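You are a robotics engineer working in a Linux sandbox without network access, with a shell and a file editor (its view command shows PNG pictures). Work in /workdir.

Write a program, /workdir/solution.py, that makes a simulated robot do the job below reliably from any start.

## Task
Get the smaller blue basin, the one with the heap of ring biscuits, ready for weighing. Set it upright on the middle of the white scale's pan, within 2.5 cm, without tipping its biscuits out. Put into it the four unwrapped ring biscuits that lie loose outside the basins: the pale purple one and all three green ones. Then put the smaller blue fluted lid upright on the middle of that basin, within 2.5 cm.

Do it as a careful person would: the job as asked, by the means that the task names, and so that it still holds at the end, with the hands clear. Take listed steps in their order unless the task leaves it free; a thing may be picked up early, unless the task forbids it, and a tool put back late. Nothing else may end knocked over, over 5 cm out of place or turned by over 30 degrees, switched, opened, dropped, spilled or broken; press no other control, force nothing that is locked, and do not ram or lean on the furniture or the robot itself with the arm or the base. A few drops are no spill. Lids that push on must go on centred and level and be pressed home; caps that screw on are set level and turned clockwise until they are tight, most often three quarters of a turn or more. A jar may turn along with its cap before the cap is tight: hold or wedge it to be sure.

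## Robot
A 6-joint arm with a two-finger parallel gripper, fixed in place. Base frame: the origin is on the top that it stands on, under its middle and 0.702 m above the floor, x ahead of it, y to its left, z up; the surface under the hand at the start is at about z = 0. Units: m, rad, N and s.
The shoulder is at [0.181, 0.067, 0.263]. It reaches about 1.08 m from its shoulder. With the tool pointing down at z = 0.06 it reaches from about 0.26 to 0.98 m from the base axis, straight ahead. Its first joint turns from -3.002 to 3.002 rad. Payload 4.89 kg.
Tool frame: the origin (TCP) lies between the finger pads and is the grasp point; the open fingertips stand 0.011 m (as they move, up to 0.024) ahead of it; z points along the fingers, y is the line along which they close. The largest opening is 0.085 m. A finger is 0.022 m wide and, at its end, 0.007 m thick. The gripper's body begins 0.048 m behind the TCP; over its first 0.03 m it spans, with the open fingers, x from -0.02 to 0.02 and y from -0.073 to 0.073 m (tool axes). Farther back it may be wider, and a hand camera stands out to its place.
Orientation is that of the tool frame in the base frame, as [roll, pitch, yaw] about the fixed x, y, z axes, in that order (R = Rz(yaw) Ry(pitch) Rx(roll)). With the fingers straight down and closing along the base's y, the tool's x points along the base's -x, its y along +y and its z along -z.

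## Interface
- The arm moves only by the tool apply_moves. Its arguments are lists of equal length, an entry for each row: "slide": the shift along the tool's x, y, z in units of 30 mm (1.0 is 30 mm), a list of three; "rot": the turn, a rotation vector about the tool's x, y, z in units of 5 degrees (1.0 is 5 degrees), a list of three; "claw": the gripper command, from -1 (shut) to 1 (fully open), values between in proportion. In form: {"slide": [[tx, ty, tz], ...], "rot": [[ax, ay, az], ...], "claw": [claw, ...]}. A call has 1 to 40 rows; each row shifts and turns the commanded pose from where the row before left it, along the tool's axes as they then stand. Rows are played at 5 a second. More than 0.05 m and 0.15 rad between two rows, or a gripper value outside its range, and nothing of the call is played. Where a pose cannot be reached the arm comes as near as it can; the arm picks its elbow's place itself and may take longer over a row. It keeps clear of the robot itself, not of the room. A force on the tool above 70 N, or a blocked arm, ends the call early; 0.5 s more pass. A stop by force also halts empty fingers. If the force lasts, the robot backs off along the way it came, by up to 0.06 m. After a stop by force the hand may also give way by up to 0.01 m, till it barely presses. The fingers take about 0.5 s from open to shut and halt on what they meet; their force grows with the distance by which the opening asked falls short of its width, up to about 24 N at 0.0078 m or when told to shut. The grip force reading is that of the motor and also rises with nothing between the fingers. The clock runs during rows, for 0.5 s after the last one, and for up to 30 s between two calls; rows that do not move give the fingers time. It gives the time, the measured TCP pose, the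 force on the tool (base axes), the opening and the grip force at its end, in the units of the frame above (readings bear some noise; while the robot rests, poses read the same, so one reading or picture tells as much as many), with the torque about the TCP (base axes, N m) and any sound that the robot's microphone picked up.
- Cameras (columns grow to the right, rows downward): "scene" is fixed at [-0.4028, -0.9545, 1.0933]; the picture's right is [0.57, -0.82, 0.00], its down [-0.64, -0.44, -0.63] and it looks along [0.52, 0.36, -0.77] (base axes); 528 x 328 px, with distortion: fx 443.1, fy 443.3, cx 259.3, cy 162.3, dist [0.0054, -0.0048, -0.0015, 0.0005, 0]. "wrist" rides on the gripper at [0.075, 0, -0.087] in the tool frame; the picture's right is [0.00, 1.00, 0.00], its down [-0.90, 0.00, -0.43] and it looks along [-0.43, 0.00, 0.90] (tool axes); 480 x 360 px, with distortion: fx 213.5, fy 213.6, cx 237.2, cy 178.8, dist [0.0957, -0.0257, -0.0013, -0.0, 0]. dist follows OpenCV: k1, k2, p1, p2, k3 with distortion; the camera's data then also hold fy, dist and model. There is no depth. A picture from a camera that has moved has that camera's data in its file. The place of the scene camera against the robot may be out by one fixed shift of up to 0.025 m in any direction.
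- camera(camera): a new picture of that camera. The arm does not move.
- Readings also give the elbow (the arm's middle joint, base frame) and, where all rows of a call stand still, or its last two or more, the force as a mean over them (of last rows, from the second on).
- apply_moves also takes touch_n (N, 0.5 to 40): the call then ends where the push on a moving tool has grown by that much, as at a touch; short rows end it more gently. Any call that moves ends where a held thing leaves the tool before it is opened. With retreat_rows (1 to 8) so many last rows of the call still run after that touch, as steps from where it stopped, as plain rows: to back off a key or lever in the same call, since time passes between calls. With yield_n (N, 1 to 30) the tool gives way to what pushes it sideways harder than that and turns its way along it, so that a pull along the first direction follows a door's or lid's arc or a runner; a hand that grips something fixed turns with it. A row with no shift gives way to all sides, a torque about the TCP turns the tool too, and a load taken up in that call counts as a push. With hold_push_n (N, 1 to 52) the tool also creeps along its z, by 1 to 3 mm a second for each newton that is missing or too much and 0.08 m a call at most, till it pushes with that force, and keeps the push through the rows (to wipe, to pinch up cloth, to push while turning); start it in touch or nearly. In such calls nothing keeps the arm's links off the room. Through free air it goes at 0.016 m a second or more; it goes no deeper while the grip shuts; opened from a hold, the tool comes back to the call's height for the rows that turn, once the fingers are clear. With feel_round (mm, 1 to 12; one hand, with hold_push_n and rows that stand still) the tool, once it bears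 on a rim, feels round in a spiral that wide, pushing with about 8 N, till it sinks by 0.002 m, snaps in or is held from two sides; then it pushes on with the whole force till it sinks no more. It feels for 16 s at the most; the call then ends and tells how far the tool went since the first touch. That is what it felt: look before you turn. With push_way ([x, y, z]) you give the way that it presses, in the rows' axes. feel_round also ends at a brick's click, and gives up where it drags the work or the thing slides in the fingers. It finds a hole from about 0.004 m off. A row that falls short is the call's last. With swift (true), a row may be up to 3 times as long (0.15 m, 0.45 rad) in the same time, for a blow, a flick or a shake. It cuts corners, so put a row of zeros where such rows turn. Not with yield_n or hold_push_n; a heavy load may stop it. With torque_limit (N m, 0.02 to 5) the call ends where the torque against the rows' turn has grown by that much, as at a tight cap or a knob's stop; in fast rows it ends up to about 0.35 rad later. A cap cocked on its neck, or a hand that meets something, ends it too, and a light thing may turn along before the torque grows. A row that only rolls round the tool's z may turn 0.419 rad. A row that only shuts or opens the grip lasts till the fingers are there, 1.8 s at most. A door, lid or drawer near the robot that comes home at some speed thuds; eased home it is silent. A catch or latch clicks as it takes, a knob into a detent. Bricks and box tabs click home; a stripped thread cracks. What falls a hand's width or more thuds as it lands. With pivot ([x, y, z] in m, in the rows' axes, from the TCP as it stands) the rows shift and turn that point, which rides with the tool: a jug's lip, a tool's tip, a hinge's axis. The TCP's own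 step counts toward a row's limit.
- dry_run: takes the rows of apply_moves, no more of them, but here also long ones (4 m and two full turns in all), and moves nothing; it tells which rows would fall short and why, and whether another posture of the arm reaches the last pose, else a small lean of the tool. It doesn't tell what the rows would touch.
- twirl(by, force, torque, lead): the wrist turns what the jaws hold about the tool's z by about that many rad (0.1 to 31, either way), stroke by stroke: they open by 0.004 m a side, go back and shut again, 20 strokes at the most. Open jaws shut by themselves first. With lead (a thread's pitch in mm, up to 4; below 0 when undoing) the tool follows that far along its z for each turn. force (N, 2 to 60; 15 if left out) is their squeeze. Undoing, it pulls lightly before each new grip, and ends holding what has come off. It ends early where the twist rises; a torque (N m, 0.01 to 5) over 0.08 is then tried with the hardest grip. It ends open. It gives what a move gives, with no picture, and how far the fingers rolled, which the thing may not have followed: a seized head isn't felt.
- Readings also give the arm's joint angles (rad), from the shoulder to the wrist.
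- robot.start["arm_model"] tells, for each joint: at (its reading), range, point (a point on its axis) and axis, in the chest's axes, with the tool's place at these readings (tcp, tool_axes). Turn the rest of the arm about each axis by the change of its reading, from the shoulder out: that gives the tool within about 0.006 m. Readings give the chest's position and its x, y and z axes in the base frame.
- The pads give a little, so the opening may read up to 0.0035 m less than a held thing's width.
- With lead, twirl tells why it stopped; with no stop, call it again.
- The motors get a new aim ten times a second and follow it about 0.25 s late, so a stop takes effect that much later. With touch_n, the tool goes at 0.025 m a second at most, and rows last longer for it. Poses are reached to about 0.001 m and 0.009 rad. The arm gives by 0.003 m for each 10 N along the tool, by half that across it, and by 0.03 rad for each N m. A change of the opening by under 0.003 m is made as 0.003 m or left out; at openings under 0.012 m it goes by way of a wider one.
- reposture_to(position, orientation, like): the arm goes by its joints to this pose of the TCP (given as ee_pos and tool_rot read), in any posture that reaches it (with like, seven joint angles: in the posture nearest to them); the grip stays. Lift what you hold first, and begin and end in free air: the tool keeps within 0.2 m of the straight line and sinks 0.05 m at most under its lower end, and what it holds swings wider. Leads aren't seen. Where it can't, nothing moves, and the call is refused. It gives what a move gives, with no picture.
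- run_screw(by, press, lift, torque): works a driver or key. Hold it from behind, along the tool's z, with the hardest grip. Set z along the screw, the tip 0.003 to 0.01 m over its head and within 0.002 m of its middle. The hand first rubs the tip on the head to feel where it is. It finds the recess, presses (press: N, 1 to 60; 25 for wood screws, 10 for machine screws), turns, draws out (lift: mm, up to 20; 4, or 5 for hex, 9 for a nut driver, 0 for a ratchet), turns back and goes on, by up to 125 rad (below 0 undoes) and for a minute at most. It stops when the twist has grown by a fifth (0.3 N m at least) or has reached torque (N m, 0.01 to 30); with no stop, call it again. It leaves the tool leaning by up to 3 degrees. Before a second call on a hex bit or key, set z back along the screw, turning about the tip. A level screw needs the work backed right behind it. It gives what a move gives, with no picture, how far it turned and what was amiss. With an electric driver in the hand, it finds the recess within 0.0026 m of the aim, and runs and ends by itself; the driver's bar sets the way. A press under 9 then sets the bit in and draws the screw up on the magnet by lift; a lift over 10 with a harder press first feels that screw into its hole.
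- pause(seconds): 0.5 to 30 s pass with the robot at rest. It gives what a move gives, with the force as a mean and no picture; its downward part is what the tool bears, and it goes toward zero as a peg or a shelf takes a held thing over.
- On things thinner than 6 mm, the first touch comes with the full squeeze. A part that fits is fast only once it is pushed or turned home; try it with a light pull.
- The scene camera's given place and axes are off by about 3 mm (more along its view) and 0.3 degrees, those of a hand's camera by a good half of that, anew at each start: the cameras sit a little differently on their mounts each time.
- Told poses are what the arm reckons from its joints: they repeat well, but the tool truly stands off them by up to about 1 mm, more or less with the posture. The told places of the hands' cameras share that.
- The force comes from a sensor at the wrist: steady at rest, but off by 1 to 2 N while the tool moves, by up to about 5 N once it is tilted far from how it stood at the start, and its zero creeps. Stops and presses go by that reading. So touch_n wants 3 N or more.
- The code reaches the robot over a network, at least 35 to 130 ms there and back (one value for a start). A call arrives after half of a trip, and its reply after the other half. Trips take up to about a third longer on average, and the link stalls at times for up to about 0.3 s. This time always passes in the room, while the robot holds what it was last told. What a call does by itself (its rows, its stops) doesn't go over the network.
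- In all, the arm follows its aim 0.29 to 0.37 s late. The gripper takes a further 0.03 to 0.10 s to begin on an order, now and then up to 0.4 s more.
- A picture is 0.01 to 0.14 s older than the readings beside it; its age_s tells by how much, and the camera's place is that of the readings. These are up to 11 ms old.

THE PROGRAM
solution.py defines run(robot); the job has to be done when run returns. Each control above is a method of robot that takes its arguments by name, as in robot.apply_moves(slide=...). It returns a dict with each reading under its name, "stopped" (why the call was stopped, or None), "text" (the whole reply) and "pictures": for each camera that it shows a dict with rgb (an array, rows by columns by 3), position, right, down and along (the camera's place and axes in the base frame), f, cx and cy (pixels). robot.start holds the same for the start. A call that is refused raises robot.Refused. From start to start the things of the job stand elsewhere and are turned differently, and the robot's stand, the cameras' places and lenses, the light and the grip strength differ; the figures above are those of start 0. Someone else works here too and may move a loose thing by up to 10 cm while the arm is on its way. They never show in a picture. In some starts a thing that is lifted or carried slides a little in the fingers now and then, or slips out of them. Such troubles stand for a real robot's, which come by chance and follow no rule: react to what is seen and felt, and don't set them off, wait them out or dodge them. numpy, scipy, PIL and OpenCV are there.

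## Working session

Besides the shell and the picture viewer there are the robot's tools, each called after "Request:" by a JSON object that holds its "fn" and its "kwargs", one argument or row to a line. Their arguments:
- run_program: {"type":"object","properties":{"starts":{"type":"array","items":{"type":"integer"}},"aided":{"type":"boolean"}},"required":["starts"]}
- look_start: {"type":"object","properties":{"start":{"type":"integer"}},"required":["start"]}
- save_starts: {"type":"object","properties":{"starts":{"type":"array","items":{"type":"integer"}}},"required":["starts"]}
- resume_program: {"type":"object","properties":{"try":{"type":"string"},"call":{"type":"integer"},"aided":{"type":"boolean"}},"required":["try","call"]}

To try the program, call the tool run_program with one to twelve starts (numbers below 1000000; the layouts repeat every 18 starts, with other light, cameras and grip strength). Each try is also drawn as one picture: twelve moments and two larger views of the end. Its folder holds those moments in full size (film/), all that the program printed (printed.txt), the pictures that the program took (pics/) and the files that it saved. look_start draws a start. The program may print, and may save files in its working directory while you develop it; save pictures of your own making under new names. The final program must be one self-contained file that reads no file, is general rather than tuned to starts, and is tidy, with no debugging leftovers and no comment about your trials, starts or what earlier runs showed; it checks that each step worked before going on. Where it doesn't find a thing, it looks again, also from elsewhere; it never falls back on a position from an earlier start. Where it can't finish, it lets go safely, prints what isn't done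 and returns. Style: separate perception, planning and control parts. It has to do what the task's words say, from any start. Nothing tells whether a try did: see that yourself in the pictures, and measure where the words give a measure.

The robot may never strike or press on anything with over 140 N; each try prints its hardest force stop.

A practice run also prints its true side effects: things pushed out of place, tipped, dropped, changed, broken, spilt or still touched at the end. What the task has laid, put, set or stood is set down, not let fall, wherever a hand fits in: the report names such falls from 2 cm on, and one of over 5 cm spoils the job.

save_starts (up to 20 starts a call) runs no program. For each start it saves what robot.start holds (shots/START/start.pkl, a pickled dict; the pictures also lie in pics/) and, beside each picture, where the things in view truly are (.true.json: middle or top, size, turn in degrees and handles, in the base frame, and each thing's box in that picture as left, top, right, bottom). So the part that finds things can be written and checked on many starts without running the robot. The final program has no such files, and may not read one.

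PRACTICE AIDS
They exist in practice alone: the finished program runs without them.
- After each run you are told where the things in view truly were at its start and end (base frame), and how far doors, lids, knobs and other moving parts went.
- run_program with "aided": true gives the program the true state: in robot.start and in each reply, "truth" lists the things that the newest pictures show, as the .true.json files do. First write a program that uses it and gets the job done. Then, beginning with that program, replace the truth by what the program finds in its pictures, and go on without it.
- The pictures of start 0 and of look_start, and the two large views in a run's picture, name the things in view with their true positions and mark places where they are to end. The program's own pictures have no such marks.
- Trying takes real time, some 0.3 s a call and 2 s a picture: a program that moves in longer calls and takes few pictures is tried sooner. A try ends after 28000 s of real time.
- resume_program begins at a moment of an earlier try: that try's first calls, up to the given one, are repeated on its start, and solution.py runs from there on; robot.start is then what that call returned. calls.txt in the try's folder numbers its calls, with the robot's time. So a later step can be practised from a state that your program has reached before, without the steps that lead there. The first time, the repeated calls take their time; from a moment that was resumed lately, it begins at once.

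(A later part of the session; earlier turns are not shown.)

```bash
cd /workdir && cat runs/013_start15/log.txt | cut -c1-220 | head -150; ls runs/013_start15 | head -100
```

```text
1 picture scene ['survey', '_look_at_scene', 'picture']
   search scale (5.0s): [ 0.1313 -0.7711  0.0392] yaw 16.4 tilt 3.2 match 0.96 err [ 7.3 -6.1 -3.8] dyaw 0.4
   search basin (2.1s): [ 0.356  -0.3818 -0.0025] yaw 134.9 tilt 0.0 match 0.95 err [ 13.  -10.8  -2.5] dyaw -0.1
   search lid (1.7s): [ 3.056e-01 -7.053e-01 -1.000e-04] yaw 131.5 tilt 3.4 match 0.82 err [  5.6 -10.3  -6.1] dyaw -0.5
   rings (1.2s): p [-0.44  -1.055  0.003] 2.52, g [-0.259 -0.957  0.003] 2.56, p [-0.194 -1.057  0.003] 2.34, p [-0.124 -1.043  0.003] 2.48, p [-0.107 -1.1    0.003] 2.28, p [-0.087 -0.993  0.003] 2.13, p [-0.074 -1.041 
3 t=11.8 <lambda>>survey>follow rows=4 p=[0.1712, -0.5077, 0.4004] rpy=[-180.0, 0.0, 180.0] F=[-0.9, 0.2, -0.4] T=[-0.03, -0.13, -0.01] gap=0.0852 sq=0.1  
5 t=14.6 _take_pair>reach>follow rows=10 p=[0.1456, -0.7397, 0.4484] rpy=[-180.0, -2.0, 125.0] F=[0.6, -0.2, 0.7] T=[0.04, 0.09, 0.0] gap=0.0852 sq=0.2  
6 picture wrist ['_check', '_take_pair', 'picture']
7 t=16.5 _take_pair>go>follow rows=5 p=[0.0976, -0.775, 0.4493] rpy=[-180.0, -2.0, 125.0] F=[0.8, 0.3, -0.2] T=[-0.03, 0.12, 0.01] gap=0.0852 sq=0.0  
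8 picture wrist ['_check', '_take_pair', 'picture']
   confirm scale (0.7s): [ 0.1244 -0.776   0.0387] yaw 16.9 tilt 10.4 match 0.96 err [  0.4 -11.   -4.3] dyaw 0.9
   search scale (0.7s): [ 0.1244 -0.776   0.0387] yaw 16.9 tilt 10.4 match 0.96 err [  0.4 -11.   -4.3] dyaw 0.9
   confirm lid (0.5s): [ 0.2964 -0.6917  0.0043] yaw 132.1 tilt 3.4 match 0.86 err [-3.6  3.3 -1.7] dyaw 0.1
   search lid (0.6s): [ 0.2964 -0.6917  0.0043] yaw 132.1 tilt 3.4 match 0.86 err [-3.6  3.3 -1.7] dyaw 0.1
   rings (1.6s): p [-0.281 -0.931 -0.001] 2.70, g [-0.207 -0.82   0.014] 2.13, p [-0.211 -1.206 -0.002] 1.48, p [-0.181 -1.019  0.042] 2.05, p [-0.143 -1.036  0.017] 2.83, p [-0.133 -0.849  0.011] 2.21, p [-1.330e-01 -1.
10 t=22.3 _take_pair>reach>follow rows=7 p=[0.2625, -0.6849, 0.4107] rpy=[-180.0, -3.0, 109.0] F=[-0.3, -0.1, 0.0] T=[-0.01, -0.05, 0.01] gap=0.0852 sq=0.0  
11 picture wrist ['_overview', '_take_pair', 'picture']
12 t=24.1 _take_pair>go>follow rows=5 p=[0.3192, -0.6669, 0.4095] rpy=[180.0, -2.0, 109.0] F=[0.3, -0.1, 0.4] T=[0.01, 0.03, 0.0] gap=0.0852 sq=0.2  
13 picture wrist ['_overview', '_take_pair', 'picture']
   confirm lid (0.4s): [ 0.2962 -0.6913  0.0062] yaw 131.7 tilt 3.1 match 0.90 err [-3.8  3.7  0.2] dyaw -0.3
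   search lid (0.5s): [ 0.2962 -0.6913  0.0062] yaw 131.7 tilt 3.1 match 0.90 err [-3.8  3.7  0.2] dyaw -0.3
   rings (1.3s): p [-0.137 -1.027  0.012] 2.22, p [-0.122 -1.174  0.01 ] 2.43, p [-0.093 -1.035  0.008] 1.95, p [-0.073 -0.958  0.043] 1.99, p [-0.077 -0.849  0.02 ] 2.58, p [-0.044 -1.054  0.008] 2.26, g [-0.007 -0.885 
15 t=28.5 _take_pair>reach>follow rows=7 p=[0.4243, -0.5166, 0.3989] rpy=[-180.0, -12.0, 100.0] F=[-0.1, -0.4, 0.0] T=[0.05, -0.02, 0.0] gap=0.0852 sq=0.0  
16 picture wrist ['_overview', '_take_pair', 'picture']
17 t=30.2 _take_pair>go>follow rows=5 p=[0.4836, -0.5075, 0.3987] rpy=[-180.0, -12.0, 100.0] F=[-0.2, -0.3, 0.5] T=[0.02, -0.04, 0.01] gap=0.0852 sq=0.0  
18 picture wrist ['_overview', '_take_pair', 'picture']
   confirm basin (0.5s): [ 0.3439 -0.3674  0.0081] yaw 134.8 tilt 0.0 match 0.97 err [0.9 3.6 8.1] dyaw -0.2
   search basin (0.6s): [ 0.3439 -0.3674  0.0081] yaw 134.8 tilt 0.0 match 0.97 err [0.9 3.6 8.1] dyaw -0.2
   rings (1.0s): g [ 0.105 -0.333  0.016] -0.52, p [ 0.432 -0.445  0.006] 0.15, g [ 0.63  -0.437  0.004] 0.09
20 t=34.2 _take_pair>reach>follow rows=6 p=[0.6005, -0.4998, 0.3985] rpy=[-180.0, -12.0, 82.0] F=[-0.3, -0.2, 0.4] T=[0.02, -0.06, -0.01] gap=0.0852 sq=0.1  
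21 picture wrist ['_overview', '_take_pair', 'picture']
22 t=36.0 _take_pair>go>follow rows=5 p=[0.6586, -0.5079, 0.3996] rpy=[180.0, -12.0, 82.0] F=[0.2, -0.4, 0.3] T=[0.05, 0.01, 0.03] gap=0.0852 sq=0.0  
23 picture wrist ['_overview', '_take_pair', 'picture']
   confirm basin (0.6s): [ 0.3484 -0.3665  0.0083] yaw 134.8 tilt 0.0 match 0.97 err [5.4 4.5 8.3] dyaw -0.2
   search basin (0.7s): [ 0.3484 -0.3665  0.0083] yaw 134.8 tilt 0.0 match 0.97 err [5.4 4.5 8.3] dyaw -0.2
   rings (1.2s): p [ 0.435 -0.444  0.006] 0.26, g [ 0.45  -0.236  0.008] -0.08, g [ 0.631 -0.436  0.006] -0.19
25 t=41.1 _take_pair>reach>follow rows=9 p=[0.487, -0.3098, 0.3984] rpy=[-180.0, -12.0, 87.0] F=[-0.1, -0.5, 0.2] T=[0.08, -0.02, 0.0] gap=0.0852 sq=0.0  
26 picture wrist ['_overview', '_take_pair', 'picture']
27 t=42.9 _take_pair>go>follow rows=5 p=[0.4258, -0.3077, 0.3995] rpy=[-180.0, -12.0, 88.0] F=[0.3, 0.0, 0.5] T=[0.01, 0.02, 0.01] gap=0.0852 sq=0.0  
28 picture wrist ['_overview', '_take_pair', 'picture']
   confirm basin (0.6s): [ 0.3435 -0.3643  0.0064] yaw 134.6 tilt 0.0 match 0.94 err [0.5 6.7 6.4] dyaw -0.4
   search basin (0.7s): [ 0.3435 -0.3643  0.0064] yaw 134.6 tilt 0.0 match 0.94 err [0.5 6.7 6.4] dyaw -0.4
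   rings (1.1s): g [ 0.1   -0.332  0.007] 0.37, p [ 0.432 -0.444  0.006] 0.56, g [ 0.448 -0.235  0.008] -0.08, g [ 0.63  -0.437  0.003] 0.40
30 t=47.8 _take_pair>reach>follow rows=9 p=[0.1547, -0.3994, 0.3986] rpy=[180.0, -13.0, 99.0] F=[0.3, -0.3, -0.1] T=[0.06, 0.02, 0.01] gap=0.0852 sq=0.1  
31 picture wrist ['_overview', '_take_pair', 'picture']
32 t=49.6 _take_pair>go>follow rows=5 p=[0.0957, -0.4094, 0.3985] rpy=[180.0, -12.0, 99.0] F=[0.0, -0.5, 0.3] T=[0.08, 0.0, 0.0] gap=0.0852 sq=0.2  
33 picture wrist ['_overview', '_take_pair', 'picture']
   confirm basin (0.7s): [ 0.3385 -0.366   0.0077] yaw 135.0 tilt 0.0 match 0.91 err [-4.5  5.   7.7] dyaw 0.0
   search basin (0.8s): [ 0.3385 -0.366   0.0077] yaw 135.0 tilt 0.0 match 0.91 err [-4.5  5.   7.7] dyaw 0.0
   rings (1.4s): g [ 0.101 -0.333  0.009] -0.86, g [ 0.627 -0.438  0.008] 0.89
35 t=55.2 _take_pair>reach>follow rows=10 p=[0.3242, -0.4226, 0.1762] rpy=[-180.0, -12.0, 98.0] F=[-0.3, -0.5, 1.4] T=[0.03, -0.06, 0.01] gap=0.0852 sq=0.0  
36 picture wrist ['_check', '_take_pair', 'picture']
37 t=56.8 _take_pair>go>follow rows=4 p=[0.3659, -0.4169, 0.176] rpy=[-180.0, -12.0, 97.0] F=[-0.5, -0.5, -0.8] T=[0.09, -0.07, -0.01] gap=0.0852 sq=0.0  
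38 picture wrist ['_check', '_take_pair', 'picture']
   confirm basin (0.5s): [ 0.3422 -0.3671  0.0046] yaw 134.8 tilt 0.0 match 0.92 err [-0.8  3.9  4.6] dyaw -0.2
   search basin (0.5s): [ 0.3422 -0.3671  0.0046] yaw 134.8 tilt 0.0 match 0.92 err [-0.8  3.9  4.6] dyaw -0.2
39 t=59.0 _work_a_round>set_basin_on_scale>open rows=2 p=[0.3658, -0.4169, 0.176] rpy=[-180.0, -12.0, 97.0] F=[-0.4, -0.3, -0.6] T=[0.05, -0.07, -0.01] gap=0.042 sq=0.0  
41 t=62.4 set_basin_on_scale>reach>follow rows=13 p=[0.4111, -0.4363, 0.1086] rpy=[-145.0, -0.0, 45.0] F=[-0.3, -1.2, 1.5] T=[0.05, -0.12, -0.07] gap=0.042 sq=0.0  
42 picture wrist ['_take', 'glance', 'picture']
   confirm basin (0.7s): [ 0.3468 -0.3685  0.0031] yaw 134.3 tilt 0.0 match 0.93 err [3.8 2.5 3.1] dyaw -0.7
43 t=64.6 _take>go>follow rows=4 p=[0.403, -0.4257, 0.0816] rpy=[-145.0, -0.0, 44.0] F=[-0.6, -1.3, 1.1] T=[0.1, -0.14, -0.08] gap=0.042 sq=0.0  
44 t=66.9 set_basin_on_scale>_take>feel_toward rows=8 p=[0.3903, -0.413, 0.058] rpy=[-145.0, 0.0, 44.0] F=[-0.4, -0.8, 0.7] T=[0.07, -0.1, -0.06] gap=0.042 sq=0.1  
45 t=68.2 set_basin_on_scale>_take>grip_firmly rows=2 p=[0.3906, -0.4135, 0.0581] rpy=[-145.0, 0.0, 44.0] F=[-0.3, -2.2, 1.2] T=[0.32, -0.08, -0.1] gap=0.0147 sq=43.5  
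46 t=69.9 set_basin_on_scale>carry>follow rows=5 p=[0.3907, -0.413, 0.0862] rpy=[-145.0, 0.0, 44.0] F=[-0.4, -1.9, -0.7] T=[0.15, -0.14, -0.13] gap=0.0147 sq=43.5  
48 t=73.2 reach>carry>follow rows=8 p=[0.3213, -0.5313, 0.0867] rpy=[-148.0, -3.0, 65.0] F=[0.4, -0.7, -0.2] T=[0.04, -0.07, -0.01] gap=0.0147 sq=43.8  
49 t=75.9 reach>carry>follow rows=10 p=[0.2432, -0.6657, 0.1457] rpy=[-149.0, -7.0, 89.0] F=[-0.4, -0.5, -0.9] T=[0.06, -0.13, -0.02] gap=0.0147 sq=43.5  
50 t=78.4 reach>carry>follow rows=9 p=[0.1846, -0.7681, 0.1233] rpy=[-148.0, -10.0, 107.0] F=[0.1, 0.1, -0.5] T=[0.03, -0.11, 0.02] gap=0.0147 sq=43.7  
51 picture wrist ['set_basin_on_scale', 'glance', 'picture']
   confirm scale (0.5s): [ 0.1275 -0.7767  0.0393] yaw 14.1 tilt 10.5 match 0.93 err [  3.5 -11.7  -3.7] dyaw -1.9
52 t=80.5 _set_down>go>follow rows=4 p=[0.1882, -0.7712, 0.1158] rpy=[-147.0, -10.0, 105.0] F=[0.1, -0.6, 1.8] T=[-0.03, -0.05, -0.02] gap=0.0147 sq=43.2  
53 t=81.7 set_basin_on_scale>_set_down>feel_toward rows=17 p=[0.1881, -0.7718, 0.115] rpy=[-147.0, -10.0, 105.0] F=[0.4, -0.5, 0.7] T=[-0.04, 0.04, 0.01] gap=0.0147 sq=43.9 stopped in row 3: the force on the tool changed
54 t=83.0 _set_down>_release>open rows=2 p=[0.1881, -0.7707, 0.115] rpy=[-147.0, -10.0, 105.0] F=[-0.4, -0.1, 1.0] T=[0.03, -0.18, -0.01] gap=0.0417 sq=0.4  
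55 t=84.7 _set_down>go>follow rows=5 p=[0.2215, -0.7717, 0.1645] rpy=[-147.0, -10.0, 105.0] F=[-0.2, -0.7, 0.0] T=[0.08, -0.02, -0.06] gap=0.0417 sq=0.0  
57 t=87.4 _take_pair>reach>follow rows=9 p=[0.175, -0.8103, 0.2281] rpy=[180.0, -12.0, 125.0] F=[-0.4, -0.3, -0.3] T=[0.06, -0.06, 0.0] gap=0.0417 sq=0.0  
58 picture wrist ['_check', '_take_pair', 'picture']
59 t=89.0 _take_pair>go>follow rows=4 p=[0.141, -0.8338, 0.2281] rpy=[-180.0, -12.0, 125.0] F=[0.1, 0.1, 0.5] T=[-0.02, 0.01, 0.02] gap=0.0417 sq=0.0  
60 picture wrist ['_check', '_take_pair', 'picture']
   confirm basin (0.6s): None (true [ 0.13  -0.785  0.043])
   search basin (5.2s): [ 0.1271 -0.782   0.0467] yaw 11.6 tilt 0.0 match 0.86 err [-2.9  3.   3.7] dyaw 0.6
62 t=98.0 _take_pair>reach>follow rows=13 p=[0.1166, -0.3892, 0.1784] rpy=[180.0, -12.0, 127.0] F=[0.1, -0.5, 0.6] T=[0.06, -0.01, 0.0] gap=0.0417 sq=0.0  
63 picture wrist ['_check_ring', '_take_pair', 'picture']
64 t=99.6 _take_pair>go>follow rows=4 p=[0.1509, -0.3635, 0.1781] rpy=[-180.0, -13.0, 127.0] F=[-0.5, -0.8, 0.0] T=[0.11, -0.09, -0.03] gap=0.0417 sq=0.1  
65 picture wrist ['_check_ring', '_take_pair', 'picture']
   rings (1.0s): g [ 0.1   -0.335  0.011] -1.06
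66 t=102.2 _add_ring>take_ring>open rows=2 p=[0.1508, -0.3636, 0.1781] rpy=[-180.0, -13.0, 127.0] F=[-0.5, -0.6, 0.2] T=[0.07, -0.08, -0.02] gap=0.0555 sq=0.1  
67 DRY would fall short: row 8 (row 8: the arm would meet the robot's body; short by 0.045 m and 0.0 rad; no clear posture reaches the last pose from here; it does with the tool turned by [0.192, 0.192, 0.0] rad about th
68 DRY would fall short: row 8 (row 8: the arm would meet the robot's body; short by 0.046 m and 0.0 rad; no clear posture reaches the last pose from here; it does with the tool turned by [0.192, 0.192, 0.0] rad about th
69 DRY would fall short: row 8 (row 8: the arm would meet the robot's body; short by 0.047 m and 0.0 rad; no clear posture reaches the last pose from here; it does with the tool turned by [0.227, 0.14, 0.0] rad about the
70 DRY would fall short: row 8 (row 8: the arm would meet the robot's body; short by 0.048 m and 0.0 rad; no clear posture reaches the last pose from here; it does with the tool turned by [0.227, 0.14, 0.0] rad about the
71 DRY would fall short: row 5, 6, 7 (row 5: the arm would meet the robot's body; short by 0.008 m and 0.122 rad; no clear posture reaches the last pose from here; it does with the tool turned by [0.175, 0.192, 0.035] ra
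72 DRY would fall short: row 6, 7, 8 (row 6: the arm would meet the robot's body; short by 0.013 m and 0.227 rad; no clear posture reaches the last pose from here; it does with the tool turned by [0.175, 0.192, 0.035] ra
74 t=107.0 take_ring>reach>follow rows=16 p=[0.1059, -0.3297, 0.087] rpy=[180.0, 8.0, 45.0] F=[-0.1, -0.2, 0.7] T=[0.03, -0.03, 0.01] gap=0.0555 sq=0.1  
75 picture wrist ['take_ring', 'glance_at_ring', 'picture']
   rings (0.3s): g [ 0.106 -0.333  0.011] -0.98
76 t=108.8 take_ring>go>follow rows=4 p=[0.1082, -0.3308, 0.0556] rpy=[180.0, 8.0, 45.0] F=[0.9, 0.9, 0.3] T=[-0.13, 0.11, 0.0] gap=0.0555 sq=0.0  
77 t=112.1 _add_ring>take_ring>feel_toward rows=13 p=[0.1053, -0.3329, 0.0268] rpy=[-180.0, 8.0, 45.0] F=[-0.1, 0.5, 1.1] T=[-0.09, -0.01, 0.03] gap=0.0555 sq=0.6 stopped in row 13: the force on the tool changed by as mu
78 t=113.6 take_ring>go>follow rows=4 p=[0.1056, -0.3328, 0.033] rpy=[-180.0, 8.0, 45.0] F=[-0.1, 0.2, 0.2] T=[-0.04, -0.02, 0.0] gap=0.0555 sq=0.0  
79 t=114.8 _add_ring>take_ring>grip_gently rows=2 p=[0.1056, -0.3328, 0.0329] rpy=[-180.0, 8.0, 45.0] F=[0.0, 0.1, 0.1] T=[-0.03, -0.01, -0.01] gap=0.0369 sq=8.7  
80 t=116.5 lay_ring_in_basin>go>follow rows=5 p=[0.1057, -0.3324, 0.0611] rpy=[-180.0, 8.0, 45.0] F=[0.6, 0.5, -0.4] T=[-0.07, 0.1, -0.01] gap=0.0369 sq=8.9  
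82 t=119.2 reach>carry>follow rows=8 p=[0.1523, -0.5043, 0.061] rpy=[-178.0, 4.0, 32.0] F=[-0.3, -0.2, -0.1] T=[0.02, -0.04, 0.0] gap=0.0369 sq=8.4  
83 t=121.7 reach>carry>follow rows=9 p=[0.1302, -0.6737, 0.1722] rpy=[-175.0, 1.0, 17.0] F=[-0.3, 0.2, 0.3] T=[-0.05, -0.05, 0.0] gap=0.0369 sq=7.9  
84 t=124.2 reach>carry>follow rows=9 p=[0.1008, -0.7482, 0.1627] rpy=[-173.0, -0.0, 12.0] F=[0.3, -0.7, 0.5] T=[0.08, 0.02, 0.01] gap=0.0369 sq=8.2  
85 picture wrist ['lay_ring_in_basin', 'glance', 'picture']
   confirm basin (0.4s): [ 0.1321 -0.7838  0.047 ] yaw 7.3 tilt 0.0 match 0.74 err [2.1 1.2 4. ] dyaw -3.7
86 t=126.3 lay_ring_in_basin>go>follow rows=5 p=[0.0997, -0.7494, 0.1109] rpy=[-173.0, -0.0, 12.0] F=[0.3, 0.2, 0.2] T=[-0.03, 0.04, 0.02] gap=0.0369 sq=8.3  
87 t=130.6 _add_ring>lay_ring_in_basin>feel_toward rows=21 p=[0.0997, -0.7494, 0.0795] rpy=[-173.0, -0.0, 12.0] F=[-0.4, 0.7, 0.0] T=[-0.09, -0.06, 0.0] gap=0.0369 sq=8.5 stopped in row 19: the force on the tool changed 
88 t=131.9 lay_ring_in_basin>_release>open rows=2 p=[0.0997, -0.7494, 0.0795] rpy=[-173.0, -0.0, 12.0] F=[-0.3, 0.4, -0.1] T=[-0.04, -0.04, 0.01] gap=0.0447 sq=0.1  
89 t=133.6 lay_ring_in_basin>go>follow rows=5 p=[0.1008, -0.7486, 0.1639] rpy=[-173.0, 0.0, 12.0] F=[-0.4, 0.3, -0.6] T=[-0.03, -0.07, -0.01] gap=0.0447 sq=0.1  
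91 t=135.8 _take_pair>reach>follow rows=6 p=[0.071, -0.7656, 0.2154] rpy=[180.0, -13.0, 5.0] F=[0.3, -0.2, -0.2] T=[0.04, 0.02, -0.01] gap=0.0447 sq=0.0  
92 picture wrist ['_check', '_take_pair', 'picture']
93 t=137.3 _take_pair>go>follow rows=4 p=[0.0749, -0.8069, 0.2149] rpy=[-180.0, -12.0, 5.0] F=[0.0, 1.5, -0.1] T=[-0.2, 0.0, -0.04] gap=0.0447 sq=0.0  
94 picture wrist ['_check', '_take_pair', 'picture']
   confirm basin (0.9s): [ 0.1318 -0.7843  0.0475] yaw 10.5 tilt 0.0 match 0.87 err [1.8 0.7 4.5] dyaw -0.5
   search basin (1.0s): [ 0.1318 -0.7843  0.0475] yaw 10.5 tilt 0.0 match 0.87 err [1.8 0.7 4.5] dyaw -0.5
96 t=143.1 _take_pair>reach>follow rows=17 p=[0.4091, -0.28, 0.1772] rpy=[-180.0, -12.0, 29.0] F=[0.2, 0.1, 0.0] T=[-0.01, 0.01, -0.01] gap=0.0447 sq=0.1  
97 picture wrist ['_check_ring', '_take_pair', 'picture']
98 t=144.7 _take_pair>go>follow rows=4 p=[0.3907, -0.2436, 0.1771] rpy=[-180.0, -12.0, 29.0] F=[0.7, -0.2, -0.7] T=[0.05, 0.06, 0.01] gap=0.0447 sq=0.0  
99 picture wrist ['_check_ring', '_take_pair', 'picture']
   rings (0.6s): p [ 0.435 -0.447  0.006] 0.53, g [ 0.451 -0.238  0.001] -0.28
100 t=146.8 _add_ring>take_ring>open rows=2 p=[0.3908, -0.2437, 0.177] rpy=[-180.0, -12.0, 29.0] F=[0.4, -0.2, -0.5] T=[0.04, 0.05, 0.0] gap=0.0555 sq=0.1  
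102 t=149.2 take_ring>reach>follow rows=6 p=[0.4514, -0.2375, 0.0779] rpy=[180.0, -0.0, 30.0] F=[-0.1, 0.4, 0.5] T=[-0.06, -0.02, 0.02] gap=0.0555 sq=0.0  
103 picture wrist ['take_ring', 'glance_at_ring', 'picture']
   rings (0.2s): g [ 0.45  -0.239  0.001] 0.05
104 t=151.0 take_ring>go>follow rows=4 p=[0.4496, -0.2395, 0.0444] rpy=[180.0, 0.0, 30.0] F=[-0.1, 0.3, 0.3] T=[-0.03, -0.01, 0.01] gap=0.0555 sq=0.2  
105 t=154.1 _add_ring>take_ring>feel_toward rows=13 p=[0.4499, -0.238, 0.0197] rpy=[180.0, 0.0, 30.0] F=[0.2, -0.4, 0.5] T=[0.03, -0.01, 0.01] gap=0.0555 sq=0.1 stopped in row 13: the force on the tool changed by as much
106 t=155.6 take_ring>go>follow rows=4 p=[0.45, -0.238, 0.0253] rpy=[180.0, 0.0, 30.0] F=[0.1, 0.2, -0.1] T=[-0.04, 0.01, 0.0] gap=0.0555 sq=0.1  
107 t=156.9 _add_ring>take_ring>grip_gently rows=2 p=[0.45, -0.238, 0.0254] rpy=[180.0, 0.0, 30.0] F=[0.1, 0.4, -0.1] T=[-0.06, 0.01, 0.0] gap=0.0372 sq=9.2  
108 t=158.6 lay_ring_in_basin>go>follow rows=5 p=[0.4501, -0.2378, 0.0534] rpy=[180.0, 0.0, 30.0] F=[0.4, 0.9, -0.4] T=[-0.13, 0.07, -0.01] gap=0.0372 sq=9.0  
110 t=161.9 reach>carry>follow rows=10 p=[0.3107, -0.4502, 0.0524] rpy=[-179.0, -0.0, 22.0] F=[0.6, 0.5, -0.2] T=[-0.06, 0.08, 0.0] gap=0.036 sq=6.2  
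111 t=164.5 reach>carry>follow rows=10 p=[0.1931, -0.6288, 0.1623] rpy=[-177.0, -0.0, 15.0] F=[-0.2, 0.7, 0.3] T=[-0.11, -0.03, -0.01] gap=0.036 sq=6.1  
112 t=167.4 reach>carry>follow rows=11 p=[0.1093, -0.7588, 0.1625] rpy=[-177.0, -0.0, 11.0] F=[-0.1, 0.4, 0.6] T=[-0.07, -0.02, 0.02] gap=0.036 sq=6.1  
113 picture wrist ['lay_ring_in_basin', 'glance', 'picture']
   confirm basin (0.5s): [ 0.1325 -0.783   0.0463] yaw 10.1 tilt 0.0 match 0.88 err [2.5 2.  3.3] dyaw -0.9
114 t=169.7 lay_ring_in_basin>go>follow rows=5 p=[0.1091, -0.7592, 0.1139] rpy=[-177.0, -0.0, 11.0] F=[0.3, 0.6, 0.6] T=[-0.1, 0.05, 0.02] gap=0.036 sq=5.6  
115 t=173.8 _add_ring>lay_ring_in_basin>feel_toward rows=20 p=[0.1086, -0.7593, 0.0842] rpy=[-177.0, 0.0, 11.0] F=[0.0, -0.1, 0.0] T=[-0.02, -0.01, 0.02] gap=0.036 sq=6.6 stopped in row 18: the force on the tool changed 
116 t=175.1 lay_ring_in_basin>_release>open rows=2 p=[0.1086, -0.7592, 0.0842] rpy=[-176.0, 0.0, 11.0] F=[0.3, 0.1, -0.3] T=[-0.02, 0.04, 0.02] gap=0.0441 sq=0.1  
117 t=176.8 lay_ring_in_basin>go>follow rows=5 p=[0.1083, -0.7591, 0.1616] rpy=[-177.0, -0.0, 11.0] F=[0.7, 0.2, -0.7] T=[-0.01, 0.1, -0.01] gap=0.0441 sq=0.0  
119 t=178.8 _take_pair>reach>follow rows=5 p=[0.0757, -0.7687, 0.2166] rpy=[180.0, -12.0, 5.0] F=[0.1, 0.4, -0.3] T=[-0.04, -0.01, -0.02] gap=0.0441 sq=0.1  
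120 picture wrist ['_check', '_take_pair', 'picture']
121 t=180.3 _take_pair>go>follow rows=4 p=[0.0801, -0.8098, 0.2155] rpy=[-180.0, -13.0, 5.0] F=[0.0, 1.4, 0.1] T=[-0.19, 0.0, -0.05] gap=0.0441 sq=0.1  
122 picture wrist ['_check', '_take_pair', 'picture']
   confirm basin (0.6s): [ 0.132  -0.7845  0.0474] yaw 10.4 tilt 0.0 match 0.86 err [2.  0.5 4.4] dyaw -0.6
   search basin (0.7s): [ 0.132  -0.7845  0.0474] yaw 10.4 tilt 0.0 match 0.86 err [2.  0.5 4.4] dyaw -0.6
124 t=185.0 _take_pair>reach>follow rows=13 p=[0.3853, -0.4773, 0.1748] rpy=[180.0, -12.0, 10.0] F=[-0.1, 0.3, -0.5] T=[-0.04, -0.04, -0.02] gap=0.0441 sq=0.0  
125 picture wrist ['_check_ring', '_take_pair', 'picture']
126 t=186.6 _take_pair>go>follow rows=4 p=[0.3776, -0.4372, 0.1746] rpy=[-180.0, -12.0, 10.0] F=[-0.1, -0.7, -0.7] T=[0.09, -0.05, 0.02] gap=0.0441 sq=0.2  
127 picture wrist ['_check_ring', '_take_pair', 'picture']
   rings (0.7s): p [ 0.437 -0.449  0.004] 0.28
128 t=188.9 _add_ring>take_ring>open rows=2 p=[0.3774, -0.4364, 0.1745] rpy=[-180.0, -12.0, 10.0] F=[-0.1, -0.4, -0.5] T=[0.07, -0.05, 0.0] gap=0.0561 sq=0.1  
130 t=191.3 take_ring>reach>follow rows=6 p=[0.4376, -0.4495, 0.0794] rpy=[180.0, -0.0, 15.0] F=[-1.0, 0.4, 0.6] T=[-0.06, -0.14, 0.02] gap=0.0561 sq=0.1  
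calls.txt
film
film.png
log.txt
p001.pkl
p006.pkl
p008.pkl
p011.pkl
p013.pkl
p016.pkl
p018.pkl
p021.pkl
p023.pkl
p026.pkl
p028.pkl
p031.pkl
p033.pkl
p036.pkl
p038.pkl
p042.pkl
p051.pkl
p058.pkl
p060.pkl
p063.pkl
p065.pkl
p075.pkl
p085.pkl
p092.pkl
p094.pkl
p097.pkl
p099.pkl
p103.pkl
p113.pkl
p120.pkl
p122.pkl
p125.pkl
p127.pkl
p131.pkl
p142.pkl
p149.pkl
p151.pkl
p154.pkl
p156.pkl
p160.pkl
p170.pkl
p177.pkl
p179.pkl
p182.pkl
p184.pkl
p188.pkl
p193.pkl
p197.pkl
p204.pkl
p206.pkl
p209.pkl
p211.pkl
pics
printed.txt
solution.py
```

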